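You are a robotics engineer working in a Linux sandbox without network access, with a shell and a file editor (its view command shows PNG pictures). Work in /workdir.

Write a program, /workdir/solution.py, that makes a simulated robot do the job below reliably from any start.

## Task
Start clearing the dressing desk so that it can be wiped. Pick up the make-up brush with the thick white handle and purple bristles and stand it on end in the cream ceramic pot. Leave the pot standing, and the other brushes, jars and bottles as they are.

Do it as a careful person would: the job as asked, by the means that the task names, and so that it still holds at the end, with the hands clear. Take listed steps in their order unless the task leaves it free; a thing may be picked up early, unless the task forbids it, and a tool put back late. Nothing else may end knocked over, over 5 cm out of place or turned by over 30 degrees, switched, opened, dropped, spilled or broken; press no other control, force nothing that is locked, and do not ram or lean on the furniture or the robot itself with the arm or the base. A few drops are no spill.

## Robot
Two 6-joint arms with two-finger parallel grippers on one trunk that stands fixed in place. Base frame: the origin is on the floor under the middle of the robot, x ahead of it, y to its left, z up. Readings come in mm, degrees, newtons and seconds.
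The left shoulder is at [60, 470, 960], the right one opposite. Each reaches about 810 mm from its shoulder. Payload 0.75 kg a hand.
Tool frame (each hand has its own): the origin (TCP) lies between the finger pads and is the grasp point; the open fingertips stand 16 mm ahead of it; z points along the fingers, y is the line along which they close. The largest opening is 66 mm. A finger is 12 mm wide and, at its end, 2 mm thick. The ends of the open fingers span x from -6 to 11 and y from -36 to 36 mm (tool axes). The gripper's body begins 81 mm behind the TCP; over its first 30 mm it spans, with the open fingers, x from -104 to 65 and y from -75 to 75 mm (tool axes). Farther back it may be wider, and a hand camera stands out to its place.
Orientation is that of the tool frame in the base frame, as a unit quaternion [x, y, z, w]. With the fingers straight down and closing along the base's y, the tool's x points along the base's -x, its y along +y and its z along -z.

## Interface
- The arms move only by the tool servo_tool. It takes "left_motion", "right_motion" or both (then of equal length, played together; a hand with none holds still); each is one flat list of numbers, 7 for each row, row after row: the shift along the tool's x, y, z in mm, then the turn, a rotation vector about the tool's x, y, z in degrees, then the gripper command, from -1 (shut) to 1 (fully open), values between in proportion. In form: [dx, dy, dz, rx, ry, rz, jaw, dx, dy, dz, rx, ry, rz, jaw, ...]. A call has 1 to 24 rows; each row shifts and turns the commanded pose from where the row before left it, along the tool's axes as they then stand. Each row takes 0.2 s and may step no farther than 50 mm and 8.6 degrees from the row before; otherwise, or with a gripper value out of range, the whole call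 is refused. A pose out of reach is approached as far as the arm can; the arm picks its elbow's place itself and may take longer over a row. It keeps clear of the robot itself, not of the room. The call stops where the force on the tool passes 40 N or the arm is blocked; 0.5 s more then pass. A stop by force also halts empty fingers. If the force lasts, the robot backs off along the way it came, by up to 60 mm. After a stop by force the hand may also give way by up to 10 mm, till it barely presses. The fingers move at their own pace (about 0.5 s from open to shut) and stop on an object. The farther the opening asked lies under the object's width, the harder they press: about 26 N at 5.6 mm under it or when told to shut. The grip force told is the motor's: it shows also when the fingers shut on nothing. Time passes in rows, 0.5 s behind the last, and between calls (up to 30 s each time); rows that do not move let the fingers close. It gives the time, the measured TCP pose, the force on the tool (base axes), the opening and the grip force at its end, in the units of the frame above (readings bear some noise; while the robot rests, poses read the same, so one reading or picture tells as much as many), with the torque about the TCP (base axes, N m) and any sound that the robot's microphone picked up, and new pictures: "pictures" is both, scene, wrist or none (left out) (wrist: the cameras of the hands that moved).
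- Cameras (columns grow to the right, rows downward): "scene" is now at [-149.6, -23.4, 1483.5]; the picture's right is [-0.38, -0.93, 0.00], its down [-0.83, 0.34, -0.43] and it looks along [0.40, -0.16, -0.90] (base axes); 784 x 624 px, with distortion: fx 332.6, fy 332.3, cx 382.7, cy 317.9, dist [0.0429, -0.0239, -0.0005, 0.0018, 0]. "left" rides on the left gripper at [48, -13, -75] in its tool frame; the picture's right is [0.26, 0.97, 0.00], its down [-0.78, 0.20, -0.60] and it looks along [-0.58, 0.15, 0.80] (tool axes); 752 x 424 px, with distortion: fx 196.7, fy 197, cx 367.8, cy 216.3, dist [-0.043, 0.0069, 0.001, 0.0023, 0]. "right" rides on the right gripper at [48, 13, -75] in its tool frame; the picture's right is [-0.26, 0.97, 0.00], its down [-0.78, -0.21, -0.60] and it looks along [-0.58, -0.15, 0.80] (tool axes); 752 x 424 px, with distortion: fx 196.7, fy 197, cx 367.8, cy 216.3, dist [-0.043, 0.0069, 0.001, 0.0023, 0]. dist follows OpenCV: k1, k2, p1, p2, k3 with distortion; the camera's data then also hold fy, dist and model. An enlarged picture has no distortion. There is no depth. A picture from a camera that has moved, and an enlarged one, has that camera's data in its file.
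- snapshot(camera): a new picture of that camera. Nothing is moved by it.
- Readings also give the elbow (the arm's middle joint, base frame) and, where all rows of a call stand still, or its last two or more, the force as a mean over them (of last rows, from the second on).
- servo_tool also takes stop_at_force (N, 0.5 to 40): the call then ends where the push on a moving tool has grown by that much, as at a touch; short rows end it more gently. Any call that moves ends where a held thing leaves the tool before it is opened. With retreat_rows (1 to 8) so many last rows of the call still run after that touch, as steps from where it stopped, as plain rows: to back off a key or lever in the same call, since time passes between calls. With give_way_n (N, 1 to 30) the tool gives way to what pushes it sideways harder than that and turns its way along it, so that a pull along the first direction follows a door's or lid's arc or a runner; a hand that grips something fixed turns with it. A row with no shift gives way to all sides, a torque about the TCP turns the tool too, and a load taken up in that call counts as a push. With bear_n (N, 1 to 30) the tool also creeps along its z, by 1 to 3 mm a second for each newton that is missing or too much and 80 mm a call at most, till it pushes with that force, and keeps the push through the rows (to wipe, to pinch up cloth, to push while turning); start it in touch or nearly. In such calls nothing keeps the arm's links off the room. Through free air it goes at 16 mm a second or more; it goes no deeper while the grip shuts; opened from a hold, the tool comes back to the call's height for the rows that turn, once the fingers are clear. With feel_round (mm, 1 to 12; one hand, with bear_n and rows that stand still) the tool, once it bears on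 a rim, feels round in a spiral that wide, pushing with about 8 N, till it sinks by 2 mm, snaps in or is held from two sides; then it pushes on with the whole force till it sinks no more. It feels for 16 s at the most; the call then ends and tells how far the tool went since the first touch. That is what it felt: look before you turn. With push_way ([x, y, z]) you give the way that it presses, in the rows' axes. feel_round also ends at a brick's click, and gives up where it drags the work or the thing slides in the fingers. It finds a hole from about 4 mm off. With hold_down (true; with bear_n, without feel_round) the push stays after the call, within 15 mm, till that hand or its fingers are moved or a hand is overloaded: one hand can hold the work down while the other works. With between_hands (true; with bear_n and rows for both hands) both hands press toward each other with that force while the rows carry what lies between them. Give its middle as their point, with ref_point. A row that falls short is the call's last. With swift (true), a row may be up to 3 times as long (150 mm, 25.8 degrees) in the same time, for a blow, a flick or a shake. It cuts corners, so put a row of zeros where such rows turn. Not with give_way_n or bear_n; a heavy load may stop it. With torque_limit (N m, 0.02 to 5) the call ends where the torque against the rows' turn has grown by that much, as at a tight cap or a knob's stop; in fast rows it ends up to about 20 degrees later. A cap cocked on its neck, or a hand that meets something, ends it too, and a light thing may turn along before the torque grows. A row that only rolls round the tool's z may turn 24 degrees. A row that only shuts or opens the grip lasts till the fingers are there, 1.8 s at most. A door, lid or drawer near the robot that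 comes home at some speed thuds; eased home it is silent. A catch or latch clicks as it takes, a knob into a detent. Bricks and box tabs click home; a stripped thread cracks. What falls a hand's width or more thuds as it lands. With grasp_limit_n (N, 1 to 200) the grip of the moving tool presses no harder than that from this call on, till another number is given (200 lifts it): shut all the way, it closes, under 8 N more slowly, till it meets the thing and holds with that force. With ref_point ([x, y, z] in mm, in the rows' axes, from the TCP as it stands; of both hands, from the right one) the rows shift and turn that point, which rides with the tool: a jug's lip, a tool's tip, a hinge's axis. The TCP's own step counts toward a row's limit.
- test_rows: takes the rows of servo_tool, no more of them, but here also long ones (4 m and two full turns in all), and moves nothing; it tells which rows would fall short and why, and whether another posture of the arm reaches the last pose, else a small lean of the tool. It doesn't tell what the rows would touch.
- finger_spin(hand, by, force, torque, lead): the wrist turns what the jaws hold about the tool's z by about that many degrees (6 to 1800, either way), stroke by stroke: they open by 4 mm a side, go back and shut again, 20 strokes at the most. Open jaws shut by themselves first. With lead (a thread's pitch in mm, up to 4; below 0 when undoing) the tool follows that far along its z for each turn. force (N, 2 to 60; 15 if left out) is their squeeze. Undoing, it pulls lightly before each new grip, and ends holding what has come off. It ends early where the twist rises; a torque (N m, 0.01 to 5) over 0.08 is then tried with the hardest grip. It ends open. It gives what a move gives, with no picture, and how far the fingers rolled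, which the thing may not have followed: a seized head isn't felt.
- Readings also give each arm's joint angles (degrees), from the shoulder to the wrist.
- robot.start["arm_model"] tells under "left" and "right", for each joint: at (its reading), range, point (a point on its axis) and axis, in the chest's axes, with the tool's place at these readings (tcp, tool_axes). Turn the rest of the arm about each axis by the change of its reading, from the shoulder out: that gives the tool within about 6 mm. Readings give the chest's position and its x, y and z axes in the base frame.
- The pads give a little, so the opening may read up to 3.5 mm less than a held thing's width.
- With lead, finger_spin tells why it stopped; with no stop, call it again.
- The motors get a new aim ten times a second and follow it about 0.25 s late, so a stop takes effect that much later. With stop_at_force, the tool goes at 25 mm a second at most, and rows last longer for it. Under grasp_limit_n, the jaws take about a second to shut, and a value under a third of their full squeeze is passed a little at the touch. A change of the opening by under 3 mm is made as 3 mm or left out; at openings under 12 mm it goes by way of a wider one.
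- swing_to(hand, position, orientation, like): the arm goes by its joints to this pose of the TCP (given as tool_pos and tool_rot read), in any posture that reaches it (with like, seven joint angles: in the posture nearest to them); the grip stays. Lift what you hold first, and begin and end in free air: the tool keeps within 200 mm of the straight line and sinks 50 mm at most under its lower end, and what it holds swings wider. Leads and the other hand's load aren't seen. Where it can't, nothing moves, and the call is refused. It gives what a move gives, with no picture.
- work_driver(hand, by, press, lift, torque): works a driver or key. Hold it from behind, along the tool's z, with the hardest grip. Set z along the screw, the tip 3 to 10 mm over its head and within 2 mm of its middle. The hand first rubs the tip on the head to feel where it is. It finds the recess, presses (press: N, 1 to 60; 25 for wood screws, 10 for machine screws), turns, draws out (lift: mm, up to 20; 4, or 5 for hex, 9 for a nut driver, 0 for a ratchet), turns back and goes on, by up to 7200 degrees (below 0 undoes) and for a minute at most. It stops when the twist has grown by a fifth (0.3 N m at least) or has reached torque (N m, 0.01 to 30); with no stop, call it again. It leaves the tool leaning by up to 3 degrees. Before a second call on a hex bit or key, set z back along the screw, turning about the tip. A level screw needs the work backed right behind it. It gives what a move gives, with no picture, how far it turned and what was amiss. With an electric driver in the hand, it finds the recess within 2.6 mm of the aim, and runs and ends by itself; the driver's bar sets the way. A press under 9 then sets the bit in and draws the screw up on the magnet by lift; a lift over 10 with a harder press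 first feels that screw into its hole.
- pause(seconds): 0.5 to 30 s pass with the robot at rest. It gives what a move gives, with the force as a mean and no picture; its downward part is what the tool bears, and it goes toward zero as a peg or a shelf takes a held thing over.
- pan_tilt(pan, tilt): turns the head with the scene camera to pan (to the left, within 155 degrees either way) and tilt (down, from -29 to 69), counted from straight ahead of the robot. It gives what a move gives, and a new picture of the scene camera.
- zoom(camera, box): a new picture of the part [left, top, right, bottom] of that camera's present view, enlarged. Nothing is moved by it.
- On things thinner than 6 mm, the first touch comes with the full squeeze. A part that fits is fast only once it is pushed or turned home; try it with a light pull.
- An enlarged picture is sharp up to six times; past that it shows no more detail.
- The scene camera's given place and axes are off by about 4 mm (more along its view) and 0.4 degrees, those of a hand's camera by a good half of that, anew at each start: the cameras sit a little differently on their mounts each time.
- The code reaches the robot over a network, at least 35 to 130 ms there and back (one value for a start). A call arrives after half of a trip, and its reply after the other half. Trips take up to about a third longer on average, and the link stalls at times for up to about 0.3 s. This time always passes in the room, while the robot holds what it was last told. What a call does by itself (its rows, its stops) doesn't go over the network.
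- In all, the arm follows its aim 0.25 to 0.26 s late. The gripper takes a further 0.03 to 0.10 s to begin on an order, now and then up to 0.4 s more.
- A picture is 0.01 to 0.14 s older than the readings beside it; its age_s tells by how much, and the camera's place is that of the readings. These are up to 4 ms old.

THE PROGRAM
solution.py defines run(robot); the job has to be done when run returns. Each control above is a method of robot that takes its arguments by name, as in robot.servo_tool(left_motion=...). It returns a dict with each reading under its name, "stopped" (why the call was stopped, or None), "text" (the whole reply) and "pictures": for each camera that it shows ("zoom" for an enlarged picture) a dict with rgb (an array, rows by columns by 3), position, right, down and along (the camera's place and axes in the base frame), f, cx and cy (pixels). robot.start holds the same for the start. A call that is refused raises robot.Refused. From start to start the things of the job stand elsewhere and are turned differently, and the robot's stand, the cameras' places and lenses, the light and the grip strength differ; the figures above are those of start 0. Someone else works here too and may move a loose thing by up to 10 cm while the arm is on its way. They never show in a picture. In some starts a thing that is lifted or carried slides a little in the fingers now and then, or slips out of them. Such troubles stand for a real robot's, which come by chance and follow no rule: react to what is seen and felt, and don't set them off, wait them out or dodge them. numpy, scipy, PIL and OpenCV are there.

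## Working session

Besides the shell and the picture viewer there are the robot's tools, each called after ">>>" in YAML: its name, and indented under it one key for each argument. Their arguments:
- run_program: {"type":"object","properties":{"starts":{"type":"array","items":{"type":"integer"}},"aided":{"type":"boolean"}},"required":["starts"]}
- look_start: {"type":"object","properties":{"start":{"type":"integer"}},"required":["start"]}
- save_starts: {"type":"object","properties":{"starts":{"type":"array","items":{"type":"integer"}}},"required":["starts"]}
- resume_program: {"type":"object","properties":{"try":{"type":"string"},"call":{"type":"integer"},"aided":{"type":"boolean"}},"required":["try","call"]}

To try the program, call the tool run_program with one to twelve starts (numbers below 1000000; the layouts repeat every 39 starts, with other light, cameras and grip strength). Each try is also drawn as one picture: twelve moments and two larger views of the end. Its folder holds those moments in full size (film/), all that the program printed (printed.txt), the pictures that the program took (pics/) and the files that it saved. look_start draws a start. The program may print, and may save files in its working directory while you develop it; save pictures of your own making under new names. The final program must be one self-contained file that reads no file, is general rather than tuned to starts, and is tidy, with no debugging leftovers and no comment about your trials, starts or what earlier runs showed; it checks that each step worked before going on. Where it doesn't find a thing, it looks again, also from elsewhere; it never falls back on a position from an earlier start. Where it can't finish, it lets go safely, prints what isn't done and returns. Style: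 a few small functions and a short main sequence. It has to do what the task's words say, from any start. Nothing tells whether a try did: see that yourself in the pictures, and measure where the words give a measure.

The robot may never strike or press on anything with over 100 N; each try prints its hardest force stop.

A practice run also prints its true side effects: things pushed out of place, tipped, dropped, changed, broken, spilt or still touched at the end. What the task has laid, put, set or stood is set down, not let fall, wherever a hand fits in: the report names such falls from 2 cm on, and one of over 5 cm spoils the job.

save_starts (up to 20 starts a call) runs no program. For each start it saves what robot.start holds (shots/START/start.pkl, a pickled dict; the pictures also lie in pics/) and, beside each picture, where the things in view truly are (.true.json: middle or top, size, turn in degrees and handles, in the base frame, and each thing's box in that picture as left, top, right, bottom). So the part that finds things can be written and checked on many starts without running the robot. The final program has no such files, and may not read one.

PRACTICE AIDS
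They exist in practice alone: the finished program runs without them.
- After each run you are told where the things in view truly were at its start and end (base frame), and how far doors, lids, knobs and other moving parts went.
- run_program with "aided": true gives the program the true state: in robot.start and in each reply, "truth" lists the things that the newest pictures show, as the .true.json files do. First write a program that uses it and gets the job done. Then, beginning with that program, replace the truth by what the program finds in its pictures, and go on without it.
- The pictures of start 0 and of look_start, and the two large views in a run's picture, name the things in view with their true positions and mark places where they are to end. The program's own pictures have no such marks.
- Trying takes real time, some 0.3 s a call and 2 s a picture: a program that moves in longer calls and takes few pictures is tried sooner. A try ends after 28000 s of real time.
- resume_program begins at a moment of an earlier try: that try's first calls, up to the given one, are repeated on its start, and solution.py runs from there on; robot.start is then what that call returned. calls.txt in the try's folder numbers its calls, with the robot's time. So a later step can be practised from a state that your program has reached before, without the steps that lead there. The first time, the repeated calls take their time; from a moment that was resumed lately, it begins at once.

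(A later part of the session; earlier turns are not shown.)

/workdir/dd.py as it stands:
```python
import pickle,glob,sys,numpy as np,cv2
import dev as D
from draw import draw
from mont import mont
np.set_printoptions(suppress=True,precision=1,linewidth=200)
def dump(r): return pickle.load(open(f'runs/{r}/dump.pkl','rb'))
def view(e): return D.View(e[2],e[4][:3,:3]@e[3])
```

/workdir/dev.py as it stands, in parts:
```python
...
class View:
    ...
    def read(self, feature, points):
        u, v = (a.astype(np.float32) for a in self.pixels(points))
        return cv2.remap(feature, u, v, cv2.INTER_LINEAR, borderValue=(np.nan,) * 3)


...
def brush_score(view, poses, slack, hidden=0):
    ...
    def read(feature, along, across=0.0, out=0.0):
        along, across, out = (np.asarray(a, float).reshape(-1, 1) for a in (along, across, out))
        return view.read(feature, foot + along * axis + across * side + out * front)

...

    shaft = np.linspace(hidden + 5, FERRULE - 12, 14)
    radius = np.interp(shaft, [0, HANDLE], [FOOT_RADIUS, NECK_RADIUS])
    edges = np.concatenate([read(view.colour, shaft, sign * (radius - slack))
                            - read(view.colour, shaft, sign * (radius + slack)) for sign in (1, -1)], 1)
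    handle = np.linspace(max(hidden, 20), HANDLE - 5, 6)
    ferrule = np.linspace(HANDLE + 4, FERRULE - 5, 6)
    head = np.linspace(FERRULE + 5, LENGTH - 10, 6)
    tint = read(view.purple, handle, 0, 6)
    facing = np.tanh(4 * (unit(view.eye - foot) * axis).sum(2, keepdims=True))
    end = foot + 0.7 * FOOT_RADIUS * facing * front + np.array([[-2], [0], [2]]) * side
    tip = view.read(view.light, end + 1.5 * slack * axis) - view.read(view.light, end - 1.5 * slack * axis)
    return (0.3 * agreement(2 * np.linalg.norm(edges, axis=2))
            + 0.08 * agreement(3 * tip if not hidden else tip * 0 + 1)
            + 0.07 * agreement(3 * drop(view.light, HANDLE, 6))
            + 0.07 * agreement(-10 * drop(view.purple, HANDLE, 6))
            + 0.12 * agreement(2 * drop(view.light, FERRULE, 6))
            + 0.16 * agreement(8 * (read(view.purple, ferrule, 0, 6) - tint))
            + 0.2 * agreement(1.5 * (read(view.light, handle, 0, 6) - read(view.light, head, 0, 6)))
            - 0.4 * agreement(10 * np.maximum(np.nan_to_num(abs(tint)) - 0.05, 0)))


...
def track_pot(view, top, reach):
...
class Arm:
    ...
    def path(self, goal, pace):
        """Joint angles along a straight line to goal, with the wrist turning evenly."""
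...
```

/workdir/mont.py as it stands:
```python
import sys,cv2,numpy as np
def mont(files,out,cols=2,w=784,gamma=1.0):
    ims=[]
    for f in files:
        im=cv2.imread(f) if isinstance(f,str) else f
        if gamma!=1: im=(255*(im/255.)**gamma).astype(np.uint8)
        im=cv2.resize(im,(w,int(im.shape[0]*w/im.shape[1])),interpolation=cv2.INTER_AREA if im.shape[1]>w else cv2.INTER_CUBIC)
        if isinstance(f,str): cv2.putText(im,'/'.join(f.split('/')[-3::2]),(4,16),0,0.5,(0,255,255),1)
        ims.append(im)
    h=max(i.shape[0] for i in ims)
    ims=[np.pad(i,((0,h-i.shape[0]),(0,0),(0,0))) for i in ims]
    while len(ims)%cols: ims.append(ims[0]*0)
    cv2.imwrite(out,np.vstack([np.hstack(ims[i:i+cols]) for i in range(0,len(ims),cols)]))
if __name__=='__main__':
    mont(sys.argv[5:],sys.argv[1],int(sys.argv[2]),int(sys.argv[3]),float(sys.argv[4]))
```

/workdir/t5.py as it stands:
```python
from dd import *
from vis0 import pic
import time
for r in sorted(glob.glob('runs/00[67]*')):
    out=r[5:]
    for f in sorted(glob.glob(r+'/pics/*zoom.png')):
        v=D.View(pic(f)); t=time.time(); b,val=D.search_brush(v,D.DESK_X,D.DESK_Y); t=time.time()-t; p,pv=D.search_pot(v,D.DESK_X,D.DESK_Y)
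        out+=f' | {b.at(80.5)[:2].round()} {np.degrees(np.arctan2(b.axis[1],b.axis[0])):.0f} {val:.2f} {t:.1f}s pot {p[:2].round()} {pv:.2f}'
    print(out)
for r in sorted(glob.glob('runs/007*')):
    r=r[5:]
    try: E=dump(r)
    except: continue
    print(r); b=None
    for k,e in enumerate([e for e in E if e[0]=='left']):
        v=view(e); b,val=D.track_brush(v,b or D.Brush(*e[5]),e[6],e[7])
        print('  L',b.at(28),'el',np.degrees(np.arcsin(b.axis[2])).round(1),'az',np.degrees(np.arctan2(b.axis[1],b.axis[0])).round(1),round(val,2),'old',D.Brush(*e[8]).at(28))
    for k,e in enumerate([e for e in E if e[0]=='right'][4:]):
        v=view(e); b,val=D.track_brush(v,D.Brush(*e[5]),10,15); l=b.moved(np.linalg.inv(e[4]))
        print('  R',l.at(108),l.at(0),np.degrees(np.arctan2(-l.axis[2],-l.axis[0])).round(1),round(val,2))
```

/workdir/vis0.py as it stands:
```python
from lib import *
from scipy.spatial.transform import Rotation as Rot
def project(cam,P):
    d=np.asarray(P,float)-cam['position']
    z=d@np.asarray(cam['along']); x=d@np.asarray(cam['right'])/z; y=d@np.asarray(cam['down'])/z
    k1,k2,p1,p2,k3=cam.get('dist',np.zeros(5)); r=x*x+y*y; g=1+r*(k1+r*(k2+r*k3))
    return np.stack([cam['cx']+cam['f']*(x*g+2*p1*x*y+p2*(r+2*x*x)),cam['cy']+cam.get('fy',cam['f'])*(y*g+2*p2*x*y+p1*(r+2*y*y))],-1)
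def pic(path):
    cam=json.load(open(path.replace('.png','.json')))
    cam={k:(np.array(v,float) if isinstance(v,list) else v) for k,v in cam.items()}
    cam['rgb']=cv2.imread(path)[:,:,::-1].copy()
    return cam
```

View /workdir/pics/a.png

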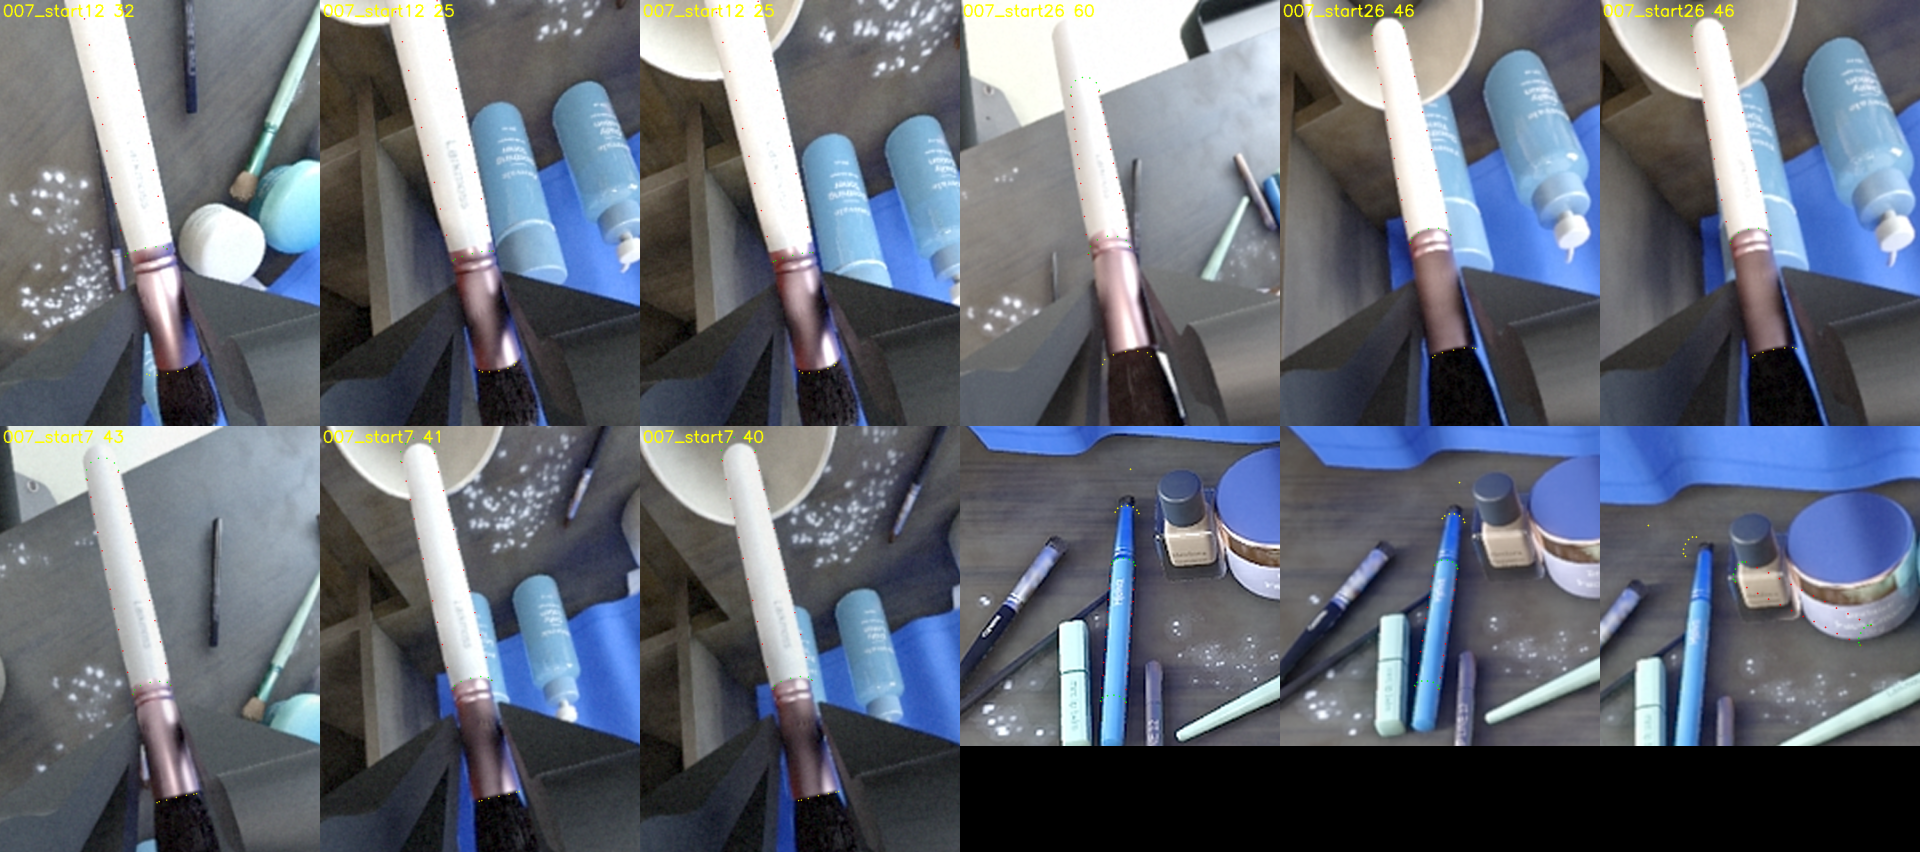

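```bash
cd /workdir && python3 - <<'E'
d=open('dev.py').read()
d=d.replace('''    tint = read(view.purple, handle, 0, 6)
''','''    tint = read(view.purple, handle, 0, 6)
    stain = np.nan_to_num(np.hypot(tint, 0.25 * read(view.warm, handle, 0, 6)))
''').replace("np.maximum(np.nan_to_num(abs(tint)) - 0.05, 0)","np.maximum(stain - 0.08, 0)")
open('dev.py','w').write(d)
E
python3 t5.py | head -12; python3 - <<'E'
import os; os.chdir('/workdir')
import sys; sys.path.insert(0,'.')
from dd import *
for r in ('007_start12','007_start26','007_start7'):
    for e in [e for e in dump(r) if e[0]=='pot']:
        v=view(e); out=''
        for off,reach in (([0,0,0],15),([25,25,0],40),([-25,-25,0],40),([0,100,0],20),([100,0,0],20),([0,-100,0],20),([-100,0,0],20)):
            p,val=D.track_pot(v,e[5]+off,reach); out+=f' {(p-e[5]).round()} {val:.2f}'
        print(r,out)
E
```

```text
006_start0 | [489.  20.] -20 0.90 0.4s pot [ 423. -129.] 0.61
006_start1 | [435. -84.] -19 0.94 0.4s pot [ 328. -198.] 0.71 | [396. 241.] 14 0.57 0.4s pot [ 260. -278.] 0.23
006_start2 | [436.  18.] -20 0.92 0.4s pot [260. -99.] 0.80 | [ 317. -121.] -13 0.69 0.4s pot [260. -99.] 0.78
006_start4 | [531.  23.] -20 0.89 0.4s pot [ 337. -124.] 0.67 | [552. 297.] 58 0.61 0.4s pot [ 336. -124.] 0.64
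007_start0 | [489.  21.] -19 0.90 0.4s pot [ 421. -128.] 0.61 | [438.  42.] 164 0.68 0.4s pot [ 421. -128.] 0.60
007_start12 | [487. -70.] -20 0.92 0.4s pot [ 329. -235.] 0.56 | [449. 263.] 16 0.57 0.4s pot [ 324. -232.] 0.50
007_start16
007_start26 | [541. -74.] -20 0.91 0.4s pot [ 477. -197.] 0.69 | [501. 257.] 16 0.58 0.4s pot [ 477. -197.] 0.66
007_start3 | [473. -29.] -19 0.91 0.4s pot [ 264. -132.] 0.80 | [449. -62.] -29 0.67 0.4s pot [ 264. -132.] 0.79
007_start5 | [525. -36.] -20 0.90 0.4s pot [ 309. -168.] 0.73 | [517. -79.] -29 0.69 0.4s pot [ 309. -168.] 0.73
007_start7 | [473. -33.] -19 0.91 0.4s pot [ 288. -128.] 0.78 | [492. 234.] 59 0.65 0.4s pot [ 289. -128.] 0.74
007_start9 | [472. -73.] -19 0.93 0.4s pot [ 298. -183.] 0.78 | [432. -84.] -29 0.63 0.4s pot [ 298. -183.] 0.79
007_start12  [  1. -14.   1.] 0.07 [ 68. -40.   5.] 0.30 [ 67. -41.   5.] 0.30 [ -0. 100.  -0.] 0.00 [ 81. -42.   3.] 0.27 [  25. -113.    1.] 0.21 [-100.   -0.   -0.] 0.00
007_start12  [  8. -28.   7.] 0.17 [ 46. -55.   7.] 0.28 [ 31. -98.   3.] 0.23 [  0. 100.  -0.] 0.00 [100. -12.   0.] 0.16 [ 31. -99.   3.] 0.23 [-100.   -0.   -0.] 0.00
007_start12  [ 0. 18.  6.] 0.12 [ 10. -48.   3.] 0.32 [ 36. -52.  -1.] 0.29 [23. 86. -1.] 0.08 [76.  0.  0.] 0.23 [   0. -108.    7.] 0.23 [-100.    0.    0.] 0.00
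007_start26  [ 2. -0.  0.] 0.34 [ 2. -0.  0.] 0.35 [ 3. -1. -1.] 0.33 [  5. 117.   2.] 0.01 [ 76. -28.   4.] 0.16 [ -2. -73.  -1.] 0.24 [-100.   -0.   -0.] 0.00
007_start26  [ 0. -1.  0.] 0.29 [ 0. -1.  0.] 0.30 [ 33. -39.   4.] 0.29 [  4. 100.   0.] 0.00 [ 76. -27.   3.] 0.16 [   8. -110.   -5.] 0.22 [-100.    0.    0.] 0.00
007_start26  [ 4. -2. -0.] 0.38 [ 3. -2. -1.] 0.38 [ 3. -2. -1.] 0.38 [ 8. 72. -3.] 0.05 [120.  -4.   0.] 0.13 [  2. -77.  -6.] 0.26 [-100.   -0.   -0.] 0.00
007_start7  [ 1.  2. -1.] 0.21 [ 53. -43.   8.] 0.28 [ 48. -42.   4.] 0.27 [15. 93.  2.] 0.02 [93.  5.  3.] 0.13 [  -2. -108.    3.] 0.18 [-100.    0.    0.] 0.00
007_start7  [-1. -1.  2.] 0.26 [ 50. -43.  11.] 0.30 [ 50. -44.  10.] 0.29 [ 1. 80.  1.] 0.02 [93.  3. -2.] 0.12 [  -3. -113.   -1.] 0.18 [-100.   -0.   -0.] 0.00
007_start7  [ 2. -1. -1.] 0.42 [ 2. -1. -1.] 0.42 [ 2. -1. -1.] 0.42 [ 11. 116.   8.] 0.08 [ 88. -40.  -3.] 0.23 [ -0. -74.  -3.] 0.23 [-100.   -0.   -0.] 0.00
```

```bash
cd /workdir && ls && cat dev.py
```

```text
dd.py
dev.py
draw.py
exp_common.py
fake.py
fr.py
geo.py
geo2.py
kin.py
lib.py
mont.py
pics
runs
shots
solution.py
start0
t1.py
t2.py
t3.py
t4.py
t5.py
vis0.py
vision.py
"""Stand the white-handled make-up brush in the cream pot, bristles up.

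One hand lifts the brush by its handle, the other takes it over by the ferrule and sets it in the pot.
Lengths are in mm, angles in degrees; poses are 4 x 4 matrices in the base frame.
"""
from collections import namedtuple

import cv2
import numpy as np
from scipy.spatial.transform import Rotation as Rot

UP = np.array([0.0, 0.0, 1.0])
DESK = 750.0
DESK_X, DESK_Y = (170, 650), (-330, 330)
HANDLE, FERRULE, LENGTH = 90.5, 128.0, 161.0
FOOT_RADIUS, NECK_RADIUS = 6.2, 6.7
POT_RADIUS, POT_WALL, POT_HEIGHT, POT_FLOOR = 39.0, 3.5, 95.0, 5.0
UPPER_ARM, FOREARM, HAND = 306.0, 300.0, 200.0
JOINT_LAG = np.radians([[0.12, 0.6, 0.45, 0.3, 0.2, 0.25], [-0.12, -1.4, -0.45, -0.3, -0.45, -0.25]])
HALF_TURN = np.diag([-1.0, -1.0, 1.0, 1.0])
RNG = np.random.default_rng(0)
import pickle; DUMP = []  #DBG
np.set_printoptions(suppress=True, precision=1, linewidth=200)  #DBG


class Trouble(Exception):
    """A step did not work out."""


class Brush(namedtuple("Brush", "neck axis")):
    """The point where handle and ferrule meet, and the direction towards the bristles."""

    def at(self, from_foot):
        return self.neck + (from_foot - HANDLE) * self.axis

    def moved(self, pose):
        return Brush(pose[:3, :3] @ self.neck + pose[:3, 3], pose[:3, :3] @ self.axis)


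# Geometry

def unit(v):
    return v / np.linalg.norm(v, axis=-1, keepdims=True)


def heading(azimuth, elevation=0.0):
    return Rot.from_euler("ZY", [azimuth, -elevation], degrees=True).apply([1.0, 0.0, 0.0])


def make_pose(position, rotation=Rot.identity()):
    pose = np.eye(4)
    pose[:3, :3], pose[:3, 3] = rotation.as_matrix(), position
    return pose


def pointing(position, azimuth, dip):
    """The tool pointing ahead and down with its fingers side by side, camera underneath."""
    return make_pose(position, Rot.from_euler("ZY", [azimuth, 90 + dip], degrees=True))


def raised(pose, height):
    return make_pose(height * UP) @ pose


def grip_pose(point, axis, tilt, depth, roll=0.0, gap=0.0):
    """The tool holding a rod at point, depth ahead of the TCP, or waiting gap above that.

    The camera is on the side that axis points to and the fingers lean that way by tilt.
    """
    across = unit(np.cross(axis, UP))
    facing = Rot.from_matrix(np.c_[axis, across, np.cross(axis, across)]) * Rot.from_euler("X", roll, degrees=True)
    leaning = Rot.from_euler("Y", tilt, degrees=True)
    return make_pose(point, facing) @ make_pose([0, 0, -gap], leaning) @ make_pose([-3, 0, -depth])


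# Vision

class View:
    """A picture with its camera; looks up colour features where points of the room appear."""

    def __init__(self, picture, shift=0.0):
        self.picture = picture
        self.eye = np.asarray(picture["position"]) + shift
        self.axes = np.array([picture[k] for k in ("right", "down", "along")])
        rgb = cv2.GaussianBlur(picture["rgb"].astype(np.float32) / 255, (0, 0), 0.8)
        r, g, b = cv2.split(rgb)
        low, high = rgb.min(2), rgb.max(2)
        self.bright = high
        self.colour = np.log(rgb + 0.15)
        self.light = self.colour.mean(2)
        self.white = low - 0.5 * (high - low)
        self.purple = ((r + b) / 2 - g) / (rgb.mean(2) + 0.1)
        self.warm = (r - b) / (rgb.mean(2) + 0.1)

    def pixels(self, points):
        cam = self.picture
        x, y, z = np.moveaxis((points - self.eye) @ self.axes.T, -1, 0)
        x, y = x / np.maximum(z, 1), y / np.maximum(z, 1)
        k1, k2, p1, p2, k3 = cam.get("dist", np.zeros(5))
        rr = x * x + y * y
        gain = 1 + rr * (k1 + rr * (k2 + rr * k3))
        u = x * gain + 2 * p1 * x * y + p2 * (rr + 2 * x * x)
        v = y * gain + 2 * p2 * x * y + p1 * (rr + 2 * y * y)
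        return cam["cx"] + cam["f"] * u, cam["cy"] + cam.get("fy", cam["f"]) * v

    def read(self, feature, points):
        u, v = (a.astype(np.float32) for a in self.pixels(points))
        return cv2.remap(feature, u, v, cv2.INTER_LINEAR, borderValue=(np.nan,) * 3)


def agreement(evidence, unseen=0.5):
    """Mean of the evidence, each piece squashed to at most 1; a piece outside the picture counts as unseen."""
    return np.nan_to_num(np.tanh(evidence), nan=unseen).mean(1)


def best_fit(score, guesses, step):
    """Climb from the best guess; score(guesses, slack) probes edges slack mm to either side."""
    values = np.concatenate([score(part, 2.5) for part in np.array_split(guesses, len(guesses) // 4000 + 1)])
    best, spread = guesses[values.argmax()], np.diag(np.square(step))
    for slack in np.geomspace(2.5, 1.0, 12):
        tries = RNG.multivariate_normal(best, spread, 400, check_valid="ignore")
        elite = tries[np.argsort(score(tries, slack))[-30:]]
        spread = (elite - best).T @ (elite - best) / len(elite) * 0.8 + spread * 0.2
        best = elite.mean(0)
    return best, float(score(best[None], 1.8)[0])


def brush_score(view, poses, slack, hidden=0):
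    """How well white handle, pink ferrule and dark head show at poses (neck point, direction)."""
    axis = unit(poses[:, None, 3:])
    foot = poses[:, None, :3] - HANDLE * axis
    side = unit(np.cross(axis, foot - view.eye))
    front = np.cross(axis, side)

    def read(feature, along, across=0.0, out=0.0):
        along, across, out = (np.asarray(a, float).reshape(-1, 1) for a in (along, across, out))
        return view.read(feature, foot + along * axis + across * side + out * front)

    def drop(feature, along, out):
        return read(feature, along - slack, [-3, 0, 3], out) - read(feature, along + slack, [-3, 0, 3], out)

    shaft = np.linspace(hidden + 5, FERRULE - 12, 14)
    radius = np.interp(shaft, [0, HANDLE], [FOOT_RADIUS, NECK_RADIUS])
    edges = np.concatenate([read(view.colour, shaft, sign * (radius - slack))
                            - read(view.colour, shaft, sign * (radius + slack)) for sign in (1, -1)], 1)
    handle = np.linspace(max(hidden, 20), HANDLE - 5, 6)
    ferrule = np.linspace(HANDLE + 4, FERRULE - 5, 6)
    head = np.linspace(FERRULE + 5, LENGTH - 10, 6)
    tint = read(view.purple, handle, 0, 6)
    stain = np.nan_to_num(np.hypot(tint, 0.25 * read(view.warm, handle, 0, 6)))
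    facing = np.tanh(4 * (unit(view.eye - foot) * axis).sum(2, keepdims=True))
    end = foot + 0.7 * FOOT_RADIUS * facing * front + np.array([[-2], [0], [2]]) * side
    tip = view.read(view.light, end + 1.5 * slack * axis) - view.read(view.light, end - 1.5 * slack * axis)
    return (0.3 * agreement(2 * np.linalg.norm(edges, axis=2))
            + 0.08 * agreement(3 * tip if not hidden else tip * 0 + 1)
            + 0.07 * agreement(3 * drop(view.light, HANDLE, 6))
            + 0.07 * agreement(-10 * drop(view.purple, HANDLE, 6))
            + 0.12 * agreement(2 * drop(view.light, FERRULE, 6))
            + 0.16 * agreement(8 * (read(view.purple, ferrule, 0, 6) - tint))
            + 0.2 * agreement(1.5 * (read(view.light, handle, 0, 6) - read(view.light, head, 0, 6)))
            - 0.4 * agreement(10 * np.maximum(stain - 0.08, 0)))


def track_brush(view, expected, reach, turn, hidden=0):
    """Fit the brush near an expected pose, within about reach mm and turn degrees."""
    start = np.r_[expected.neck, expected.axis]
    spread = np.repeat([reach, np.radians(turn)], 3)

    def score(poses, slack):
        return brush_score(view, poses, slack, hidden) - 0.01 * (((poses - start) / spread) ** 2).sum(1)

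    guesses = start + RNG.normal(size=(int(20 * reach ** 2 + 1000), 6)) * spread * 0.7
    pose, _ = best_fit(score, guesses, np.minimum(spread, np.repeat([4, 0.06], 3)))
    return Brush(pose[:3], unit(pose[3:])), float(brush_score(view, pose[None], 1.8, hidden)[0])


def level_grid(x, y, z, step):
    xs, ys = np.meshgrid(np.arange(*x, step), np.arange(*y, step))
    return np.stack([xs, ys, np.full(xs.shape, z)], -1)


def search_brush(view, x, y):
    """Find the brush lying on the desk within the given ranges."""
    grid = level_grid(x, y, DESK + NECK_RADIUS, 3.0)
    white = np.nan_to_num(view.read(view.white, grid))
    ridge = cv2.morphologyEx(white, cv2.MORPH_TOPHAT, np.ones((7, 7)))
    middles = grid.reshape(-1, 3)[np.argsort(ridge.ravel())[-800:]]
    angles = np.radians(np.arange(0, 360, 5))
    axes = np.stack([np.cos(angles), np.sin(angles), 0 * angles], 1)
    necks = middles[:, None] + axes * HANDLE / 2
    guesses = np.concatenate([necks, np.broadcast_to(axes, necks.shape)], 2).reshape(-1, 6)
    pose, value = best_fit(lambda p, slack: brush_score(view, p, slack), guesses, [3, 3, 0, 0.04, 0.04, 0])
    return Brush(pose[:3], unit(pose[3:])), value


def pot_score(view, poses, slack):
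    """How well the pot's rim and outline show at poses (middle of the rim, upward axis)."""
    top, axis = poses[:, None, :3], unit(poses[:, None, 3:])
    side = unit(np.cross(axis, top - view.eye))
    away = np.cross(side, axis)
    angles = np.radians(np.arange(0, 360, 10))[:, None]
    ring = np.cos(angles) * away + np.sin(angles) * side
    inside, crest, outside = (view.read(view.white, top + (POT_RADIUS + d) * ring)
                              for d in (-POT_WALL - slack, -POT_WALL / 2, slack))
    rim = agreement(6 * (crest - inside), 0) + agreement(6 * (crest - outside), 0)
    spine = top - np.linspace(5, 65, 6)[:, None] * axis
    gap = np.linalg.norm(np.cross(top - view.eye, axis), axis=2, keepdims=True)
    cosine = np.minimum(POT_RADIUS / gap, 1)
    outline = 0
    for sign in (1, -1):
        out = sign * side * np.sqrt(1 - cosine ** 2) - away * cosine
        outline += agreement(4 * (view.read(view.white, spine + (POT_RADIUS - slack) * out)
                                  - view.read(view.white, spine + (POT_RADIUS + slack) * out)), 0)
    cream = agreement(8 * view.read(view.warm, top + 0.7 * POT_RADIUS * ring[:, ::3]), 0)
    return 0.3 * rim + 0.12 * outline + 0.16 * cream


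def search_pot(view, x, y):
    """Find the middle of the rim of the pot standing on the desk within the given ranges."""
    grid = level_grid(x, y, DESK + POT_HEIGHT, 3.0)
    tops = grid[view.read(view.warm, grid) * view.read(view.bright, grid) > -0.02]
    guesses = np.c_[tops, np.broadcast_to(UP, tops.shape)]
    pose, value = best_fit(lambda p, slack: pot_score(view, p, slack), guesses, [3, 3, 0, 0, 0, 0])
    return pose[:3], value


def track_pot(view, top, reach):
    start = np.r_[top, UP]
    spread = np.array([reach, reach, 8, 0.08, 0.08, 1e-6])

    def score(poses, slack):
        return pot_score(view, poses, slack) - 0.01 * (((poses - start) / spread) ** 2).sum(1)

    pose, _ = best_fit(score, start + RNG.normal(size=(8000, 6)) * spread * 0.7, [3, 3, 3, 0.04, 0.04, 0])
    return pose[:3], float(pot_score(view, pose[None], 1.8)[0])


def finger_offset(view, pose, width):
    """How far the hand camera sits from its stated place, judged by the outline of the fingers."""
    front, back, heel, top = np.array([[8.9, 0, 17.8], [-1.1, 0, 17.8], [-20.2, 5.9, -28.2], [15.2, 13.7, -13.2]])
    points = np.r_[np.linspace(back, heel, 12)[1:-1], np.linspace(front, back, 5)[1:-1],
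                   np.linspace(front + [0, 1, 0], top, 12)[1:-1]] + [0, width / 2, 0]
    normals = np.repeat([[-0.6, -0.8, 0], [0, -1, 0], [1, 0, 0.3]], [10, 3, 10], 0)
    points, normals = (np.r_[a, a * [1, -1, 1]] for a in (points, normals))

    def score(offsets, slack):
        a, b = (view.read(view.bright, (points + d * normals - offsets[:, None]) @ pose[:3, :3].T + pose[:3, 3])
                for d in (0.6 * slack, -0.6 * slack))
        return agreement(5 * abs(a - b)) - 0.001 * (offsets ** 2).sum(1)

    offset, value = best_fit(score, RNG.normal(size=(3000, 3)) * 2.5, [1, 1, 1])
    print("finger offset", offset, round(value, 2))  #DBG
    return offset


# Arms

class Arm:
    """One arm: keeps track of its commanded pose and makes up for the friction in its joints."""

    def __init__(self, robot, side):
        self.robot, self.side = robot, side
        self.sign = 1 if side == "left" else -1
        self.shoulder = np.array([60.0, 470.0 * self.sign, 960.0])
        self.camera_offset = np.zeros(3)
        self.held = None
        self.read(robot.start)
        self.aim, self.opening = self.pose, self.width

    def read(self, reply):
        self.pose = make_pose(reply[self.side + "_tool_pos"], Rot.from_quat(reply[self.side + "_tool_rot"]))
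        self.width = reply[self.side + "_gripper_width"]
        self.time = reply["time"]  #DBG
        self.reply = reply  #DBG

    def joints(self, pose):
        x, y, z = wrist = pose[:3, 3] - HAND * pose[:3, 2] - self.shoulder
        span = np.linalg.norm(wrist)
        upper, fore = (np.arccos(min(1, (a * a + span * span - b * b) / (2 * a * span)))
                       for a, b in ((UPPER_ARM, FOREARM), (FOREARM, UPPER_ARM)))
        waist, dip = np.arctan2(y, x), np.arccos(z / span)
        forearm = Rot.from_euler("ZY", [waist, dip + fore])
        return np.r_[waist, dip - upper, upper + fore, (forearm.inv() * Rot.from_matrix(pose[:3, :3])).as_euler("ZYZ")]

    def forward(self, joints):
        upper, fore = Rot.from_euler("ZY", [joints[:2], [joints[0], joints[1] + joints[2]]])
        tool = fore * Rot.from_euler("ZYZ", joints[3:])
        return make_pose(self.shoulder + upper.apply(UPPER_ARM * UP) + fore.apply(FOREARM * UP) + tool.apply(HAND * UP), tool)

    def path(self, goal, pace):
        """Joint angles along a straight line to goal, with the wrist turning evenly."""
        start, end = self.joints(self.pose), self.joints(goal)
        shift = goal[:3, 3] - self.pose[:3, 3]
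        count = int(max(np.linalg.norm(shift) / pace, np.degrees(abs(end - start).max()) / 7)) + 1
        steps = [start]
        for part in np.arange(1, count + 1) / count:
            pose = self.forward(start + part * (end - start))
            pose[:3, 3] = self.pose[:3, 3] + part * shift
            steps.append(self.joints(pose))
        return np.array(steps)

    def send(self, aims):
        """Play the commanded poses; tell whether they ran without a stop."""
        rows = []
        for aim in aims:
            step, self.aim = np.linalg.inv(self.aim) @ aim, aim
            turn = Rot.from_matrix(step[:3, :3]).as_rotvec(degrees=True)
            parts = int(max(np.linalg.norm(step[:3, 3]) / 49, np.linalg.norm(turn) / 8.5)) + 1
            for part in range(parts):
                shift = Rot.from_rotvec(-turn * part / parts, degrees=True).apply(step[:3, 3] / parts)
                rows += [*shift, *turn / parts, self.opening / 33 - 1]
        for first in range(0, len(rows), 7 * 24):
            reply = self.robot.servo_tool(**{self.side + "_motion": [float(v) for v in rows[first:first + 7 * 24]]})
            self.read(reply)
            if reply["stopped"]:
                print("STOP", reply["stopped"])  #DBG
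                self.aim = self.pose
                return False
        return True

    def move(self, goal, pace=35, touching=False):
        """Go to goal, with each joint's command leading it by what friction holds back."""
        steps = self.path(goal, pace)
        lead, changes = self.joints(self.aim) - steps[0], np.diff(steps, axis=0)
        leads = np.where(changes > 0, np.maximum(lead, JOINT_LAG[0]), np.minimum(lead, JOINT_LAG[1]))
        free = self.send([self.forward(aim) for aim in steps[1:] + leads * (abs(changes) > 2e-4)])
        err = np.linalg.inv(goal) @ self.pose  #DBG
        print(f"{self.time:5.1f} {self.side:5s}", self.pose[:3, 3], "err", self.pose[:3, 3] - goal[:3, 3], Rot.from_matrix(err[:3, :3]).as_rotvec(degrees=True), "lag", np.degrees(self.joints(self.aim) - self.joints(self.pose)).round(2).tolist(), "w", self.width, "F", self.reply[self.side + "_force"])  #DBG
        if not free and not touching:
            raise Trouble(f"the {self.side} arm met something")
        if self.held and not holds(self):
            raise Trouble("the brush slipped out of the fingers")

    def settle(self, goal, pace=12):
        for _ in range(3):
            self.move(goal, pace)
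            if np.linalg.norm(self.pose[:3, 3] - goal[:3, 3]) < 2:
                return

    def grip(self, opening):
        """Let the arm relax where it is and set the fingers' opening."""
        self.send([self.pose])
        self.opening = opening
        if not self.send([self.aim] * 3):
            self.send([self.aim] * 3)
        print(f"{self.time:5.1f} {self.side:5s}", self.pose[:3, 3], "grip", opening, self.width, self.reply[self.side + "_finger_force"])  #DBG

    def look(self):
        picture = self.robot.snapshot(camera=self.side)["pictures"][self.side]
        return View(picture, self.pose[:3, :3] @ self.camera_offset)

    def park(self):
        pose = pointing([240, 290 * self.sign, 1050], -10 * self.sign, 50)
        now = self.joints(self.pose)
        self.move(min(pose, pose @ HALF_TURN, key=lambda p: abs(self.joints(p) - now).sum()))


def holds(arm):
    return 9 < arm.width < 17


# The job

def survey(robot):
    """Find brush and pot with the scene camera."""
    view = View(robot.pan_tilt(pan=0, tilt=52)["pictures"]["scene"])
    u, v = view.pixels(np.array([[x, y, DESK + 50] for x in DESK_X for y in DESK_Y]))
    reply = robot.zoom(camera="scene", box=[int(u.min()), int(v.min()) - 15, int(u.max()), int(v.max()) + 15])
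    view = View(reply["pictures"]["zoom"])
    brush, brush_value = search_brush(view, DESK_X, DESK_Y)
    pot, pot_value = search_pot(view, DESK_X, DESK_Y)
    print("SURVEY", brush.at(80.5), brush.axis * 100, round(brush_value, 2), pot, round(pot_value, 2))  #DBG
    return brush if brush_value > 0.55 else None, pot if pot_value > 0.45 else None


def see_brush(arm, view, expected, reach, turn):
    brush, value = track_brush(view, expected, reach, turn)
    DUMP.append((arm.side, arm.time, view.picture, arm.camera_offset, arm.pose, tuple(expected), reach, turn, tuple(brush), bool(arm.held))); pickle.dump(DUMP, open("dump.pkl", "wb"))  #DBG
    local = brush.moved(np.linalg.inv(arm.pose))  #DBG
    print("   brush", brush.at(80.5), brush.axis * 100, round(value, 2), "d", brush.neck - expected.neck, "local", local.neck, local.axis * 100)  #DBG
    if value < 0.5:
        raise Trouble("the brush is not where it was")
    return brush


def home_in(arm, brush, grip, heights):
    """Come down on the brush in steps, finding it anew in the hand camera at each."""
    arm.move(grip(brush, heights[0]))
    brush = see_brush(arm, arm.look(), brush, 20, 10)
    for height in heights[1:]:
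        arm.settle(grip(brush, height))
        brush = see_brush(arm, arm.look(), brush, 7, 5)
    return brush


def take_hold(arm, brush):
    arm.grip(0)
    if not holds(arm):
        raise Trouble("the fingers missed the brush")
    arm.held = brush.moved(np.linalg.inv(arm.pose))


def held_brush(arm, view):
    brush = see_brush(arm, view, arm.held.moved(arm.pose), 8, 10)
    arm.held = brush.moved(np.linalg.inv(arm.pose))
    return brush


def pick_up(arm, brush):
    def grip(seen, gap=0):
        return grip_pose(seen.at(28), unit(seen.axis * [1, 1, 0.5]), 33, 10.5, gap=gap)

    arm.opening = 23
    arm.move(make_pose([-40, 80 * arm.sign, 220]) @ grip(brush))
    brush = home_in(arm, brush, grip, (100, 40, 14))
    arm.move(grip(brush, -1), pace=5, touching=True)
    take_hold(arm, brush.moved(make_pose(arm.pose[:3, 3] - grip(brush)[:3, 3])))
    arm.move(raised(arm.pose, 15), pace=8)
    arm.move(make_pose(45 * UP - 25 * brush.axis) @ arm.pose, pace=15)


def hand_over(giver, taker, place):
    def grip(seen, gap=0):
        return grip_pose(seen.at(108), -seen.axis, 45, 7, -30, gap)

    direction = heading(-25, 20)
    giver.move(grip_pose(place - 80 * direction, direction, 33, 10.5), pace=15)
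    brush = giver.held.moved(giver.pose)
    giver.look()  #DBG
    taker.opening = 50
    taker.move(pointing(place + [-50, -50, 130], 10, 60))
    brush = home_in(taker, brush, grip, (70, 45, 22))
    taker.settle(grip(brush))
    take_hold(taker, see_brush(taker, taker.look(), brush, 5, 5))
    giver.held = None
    giver.grip(40)
    giver.move(giver.pose @ make_pose([0, 0, -60]), pace=15)
    giver.park()


def stand_in_pot(arm, pot):
    def upright(height):
        pose = pointing([0, 0, 0], -5, 53)
        return make_pose(pot + height * UP - arm.held.moved(pose).at(0)) @ pose

    held_brush(arm, arm.look())
    arm.move(raised(arm.pose, 60), pace=15)
    arm.move(upright(40))
    for height in (20, -25, -65):
        view = arm.look()
        if height > -30:
            held_brush(arm, view)
        pot, value = track_pot(view, pot, 12)
        print("   pot", pot, round(value, 2), "foot", arm.held.moved(arm.pose).at(0) - pot)  #DBG
        DUMP.append(("pot", arm.time, view.picture, arm.camera_offset, arm.pose, pot)); pickle.dump(DUMP, open("dump.pkl", "wb"))  #DBG
        if value < 0.35:
            raise Trouble("the pot is not where it was")
        arm.settle(upright(height))
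    arm.look()  #DBG
    arm.move(upright(POT_FLOOR - POT_HEIGHT - 2), pace=6, touching=True)
    arm.look()  #DBG
    arm.held = None
    arm.grip(30)
    arm.move(arm.pose @ make_pose([0, 0, -70]), pace=10)
    arm.look()  #DBG
    arm.move(raised(arm.pose, 60))
    arm.park()


def run(robot):
    left, right = arms = Arm(robot, "left"), Arm(robot, "right")
    for arm in arms:
        arm.move(pointing([240, arm.pose[1, 3], 1060], -10 * arm.sign, 70))
        arm.park()
        arm.camera_offset = finger_offset(arm.look(), arm.pose, arm.width)
    try:
        brush, pot = survey(robot)
        pick_up(left, brush)
        x, y, _ = brush.at(LENGTH / 2)
        hand_over(left, right, np.array([np.clip(x - 110, 330, 400), np.clip(y - 30, -60, -10), 925]))
        stand_in_pot(right, pot)
        survey(robot)
    except Trouble as trouble:
        print("TROUBLE", trouble)
        survey(robot)
        for arm in arms: arm.look()
```

```bash
cd /workdir && cat dd.py draw.py lib.py mont.py t5.py t4.py; ls runs; ls runs/007_start0
```

```text
import pickle,glob,sys,numpy as np,cv2
import dev as D
from draw import draw
from mont import mont
np.set_printoptions(suppress=True,precision=1,linewidth=200)
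def dump(r): return pickle.load(open(f'runs/{r}/dump.pkl','rb'))
def view(e): return D.View(e[2],e[4][:3,:3]@e[3])
from vis0 import *
import vision as V
np.set_printoptions(suppress=True,precision=1,linewidth=200)
def draw(view,brush=None,pot=None,crop=None,k=2,text=''):
    im=(255*(view.picture['rgb']/255.)**0.7).astype(np.uint8)[:,:,::-1]
    im=cv2.resize(im,None,fx=k,fy=k,interpolation=cv2.INTER_CUBIC)
    px=lambda P:(np.stack(view.pixels(np.asarray(P)),-1)+0.5)*k-0.5
    allp=[]
    def dots(P,col):
        for q in px(P): cv2.circle(im,tuple(np.round(np.clip(q,-1e4,1e4)).astype(int)),1,col,-1); allp.append(q)
    if brush is not None:
        neck,ax=brush[:2]; foot=neck-V.HANDLE*ax; side=V.unit(np.cross(ax,foot-view.eye)); front=np.cross(ax,side)
        s=np.linspace(0,V.HANDLE,12); r=np.interp(s,[0,V.HANDLE],[V.FOOT_RADIUS,V.NECK_RADIUS])
        for sg in(1,-1): dots(foot+s[:,None]*ax+sg*r[:,None]*side,(0,0,255))
        a=np.linspace(-1.5,1.5,7)[:,None]
        for s0,col in((0,(0,255,0)),(V.HANDLE,(0,255,0)),(V.FERRULE,(0,255,255))): dots(foot+s0*ax+6.5*(np.sin(a)*side+np.cos(a)*front),col)
        dots([foot+V.LENGTH*ax],(0,255,255))
    if pot is not None:
        a=np.radians(np.arange(0,360,10)); dots(pot+39*np.stack([np.cos(a),np.sin(a),0*a],1),(255,0,255))
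    if crop and allp:
        c=np.clip((np.min(allp,0)+np.max(allp,0))/2,crop/2,np.array(im.shape[1::-1])-crop/2); im=cv2.getRectSubPix(im,(crop,crop),tuple(np.round(c)+.5))
    cv2.putText(im,text,(4,16),0,0.5,(0,255,255),1)
    return im
import pickle, json, numpy as np, cv2
def load(s):
    d=pickle.load(open(f'shots/{s}/start.pkl','rb'))
    T={}
    for c in ['scene','left','right']:
        for t in json.load(open(f'shots/{s}/pics/000_{c}.true.json'))['things']:
            T.setdefault(t['name'],dict(t)).setdefault('boxes',{})[c]=t.get('box')
    return d,T
import sys,cv2,numpy as np
def mont(files,out,cols=2,w=784,gamma=1.0):
    ims=[]
    for f in files:
        im=cv2.imread(f) if isinstance(f,str) else f
        if gamma!=1: im=(255*(im/255.)**gamma).astype(np.uint8)
        im=cv2.resize(im,(w,int(im.shape[0]*w/im.shape[1])),interpolation=cv2.INTER_AREA if im.shape[1]>w else cv2.INTER_CUBIC)
        if isinstance(f,str): cv2.putText(im,'/'.join(f.split('/')[-3::2]),(4,16),0,0.5,(0,255,255),1)
        ims.append(im)
    h=max(i.shape[0] for i in ims)
    ims=[np.pad(i,((0,h-i.shape[0]),(0,0),(0,0))) for i in ims]
    while len(ims)%cols: ims.append(ims[0]*0)
    cv2.imwrite(out,np.vstack([np.hstack(ims[i:i+cols]) for i in range(0,len(ims),cols)]))
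if __name__=='__main__':
    mont(sys.argv[5:],sys.argv[1],int(sys.argv[2]),int(sys.argv[3]),float(sys.argv[4]))
from dd import *
from vis0 import pic
import time
for r in sorted(glob.glob('runs/00[67]*')):
    out=r[5:]
    for f in sorted(glob.glob(r+'/pics/*zoom.png')):
        v=D.View(pic(f)); t=time.time(); b,val=D.search_brush(v,D.DESK_X,D.DESK_Y); t=time.time()-t; p,pv=D.search_pot(v,D.DESK_X,D.DESK_Y)
        out+=f' | {b.at(80.5)[:2].round()} {np.degrees(np.arctan2(b.axis[1],b.axis[0])):.0f} {val:.2f} {t:.1f}s pot {p[:2].round()} {pv:.2f}'
    print(out)
for r in sorted(glob.glob('runs/007*')):
    r=r[5:]
    try: E=dump(r)
    except: continue
    print(r); b=None
    for k,e in enumerate([e for e in E if e[0]=='left']):
        v=view(e); b,val=D.track_brush(v,b or D.Brush(*e[5]),e[6],e[7])
        print('  L',b.at(28),'el',np.degrees(np.arcsin(b.axis[2])).round(1),'az',np.degrees(np.arctan2(b.axis[1],b.axis[0])).round(1),round(val,2),'old',D.Brush(*e[8]).at(28))
    for k,e in enumerate([e for e in E if e[0]=='right'][4:]):
        v=view(e); b,val=D.track_brush(v,D.Brush(*e[5]),10,15); l=b.moved(np.linalg.inv(e[4]))
        print('  R',l.at(108),l.at(0),np.degrees(np.arctan2(-l.axis[2],-l.axis[0])).round(1),round(val,2))
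from dd import *
import time
ims=[]
for r in sorted(glob.glob('runs/007*')):
    r=r[5:]
    try: E=dump(r)
    except: continue
    print(r); b=None
    for k,e in enumerate([e for e in E if e[0]=='right'][:4]):
        v=view(e); t=time.time()
        if b is None: first=D.Brush(*e[5]); b,val=D.track_brush(v,first,20,6,45)
        else: b,val=D.track_brush(v,D.Brush(b.neck,first.axis),7,6,45)
        print('  ',b.neck,'el',np.degrees(np.arcsin(b.axis[2])).round(1),'az',np.degrees(np.arctan2(b.axis[1],b.axis[0])).round(1),round(val,2),b.neck-first.neck,round(time.time()-t,2))
        im=draw(v,b,text=f'{r} {e[1]}'); ims.append(im[0:600,500:920])
mont(ims,'pics/a.png',8,240)
003_start0
004_start1
005_start2
006_start0
006_start1
006_start2
006_start4
007_start0
007_start12
007_start16
007_start26
007_start3
007_start5
007_start7
007_start9
calls.txt
dump.pkl
film
film.png
pics
printed.txt
solution.py
```

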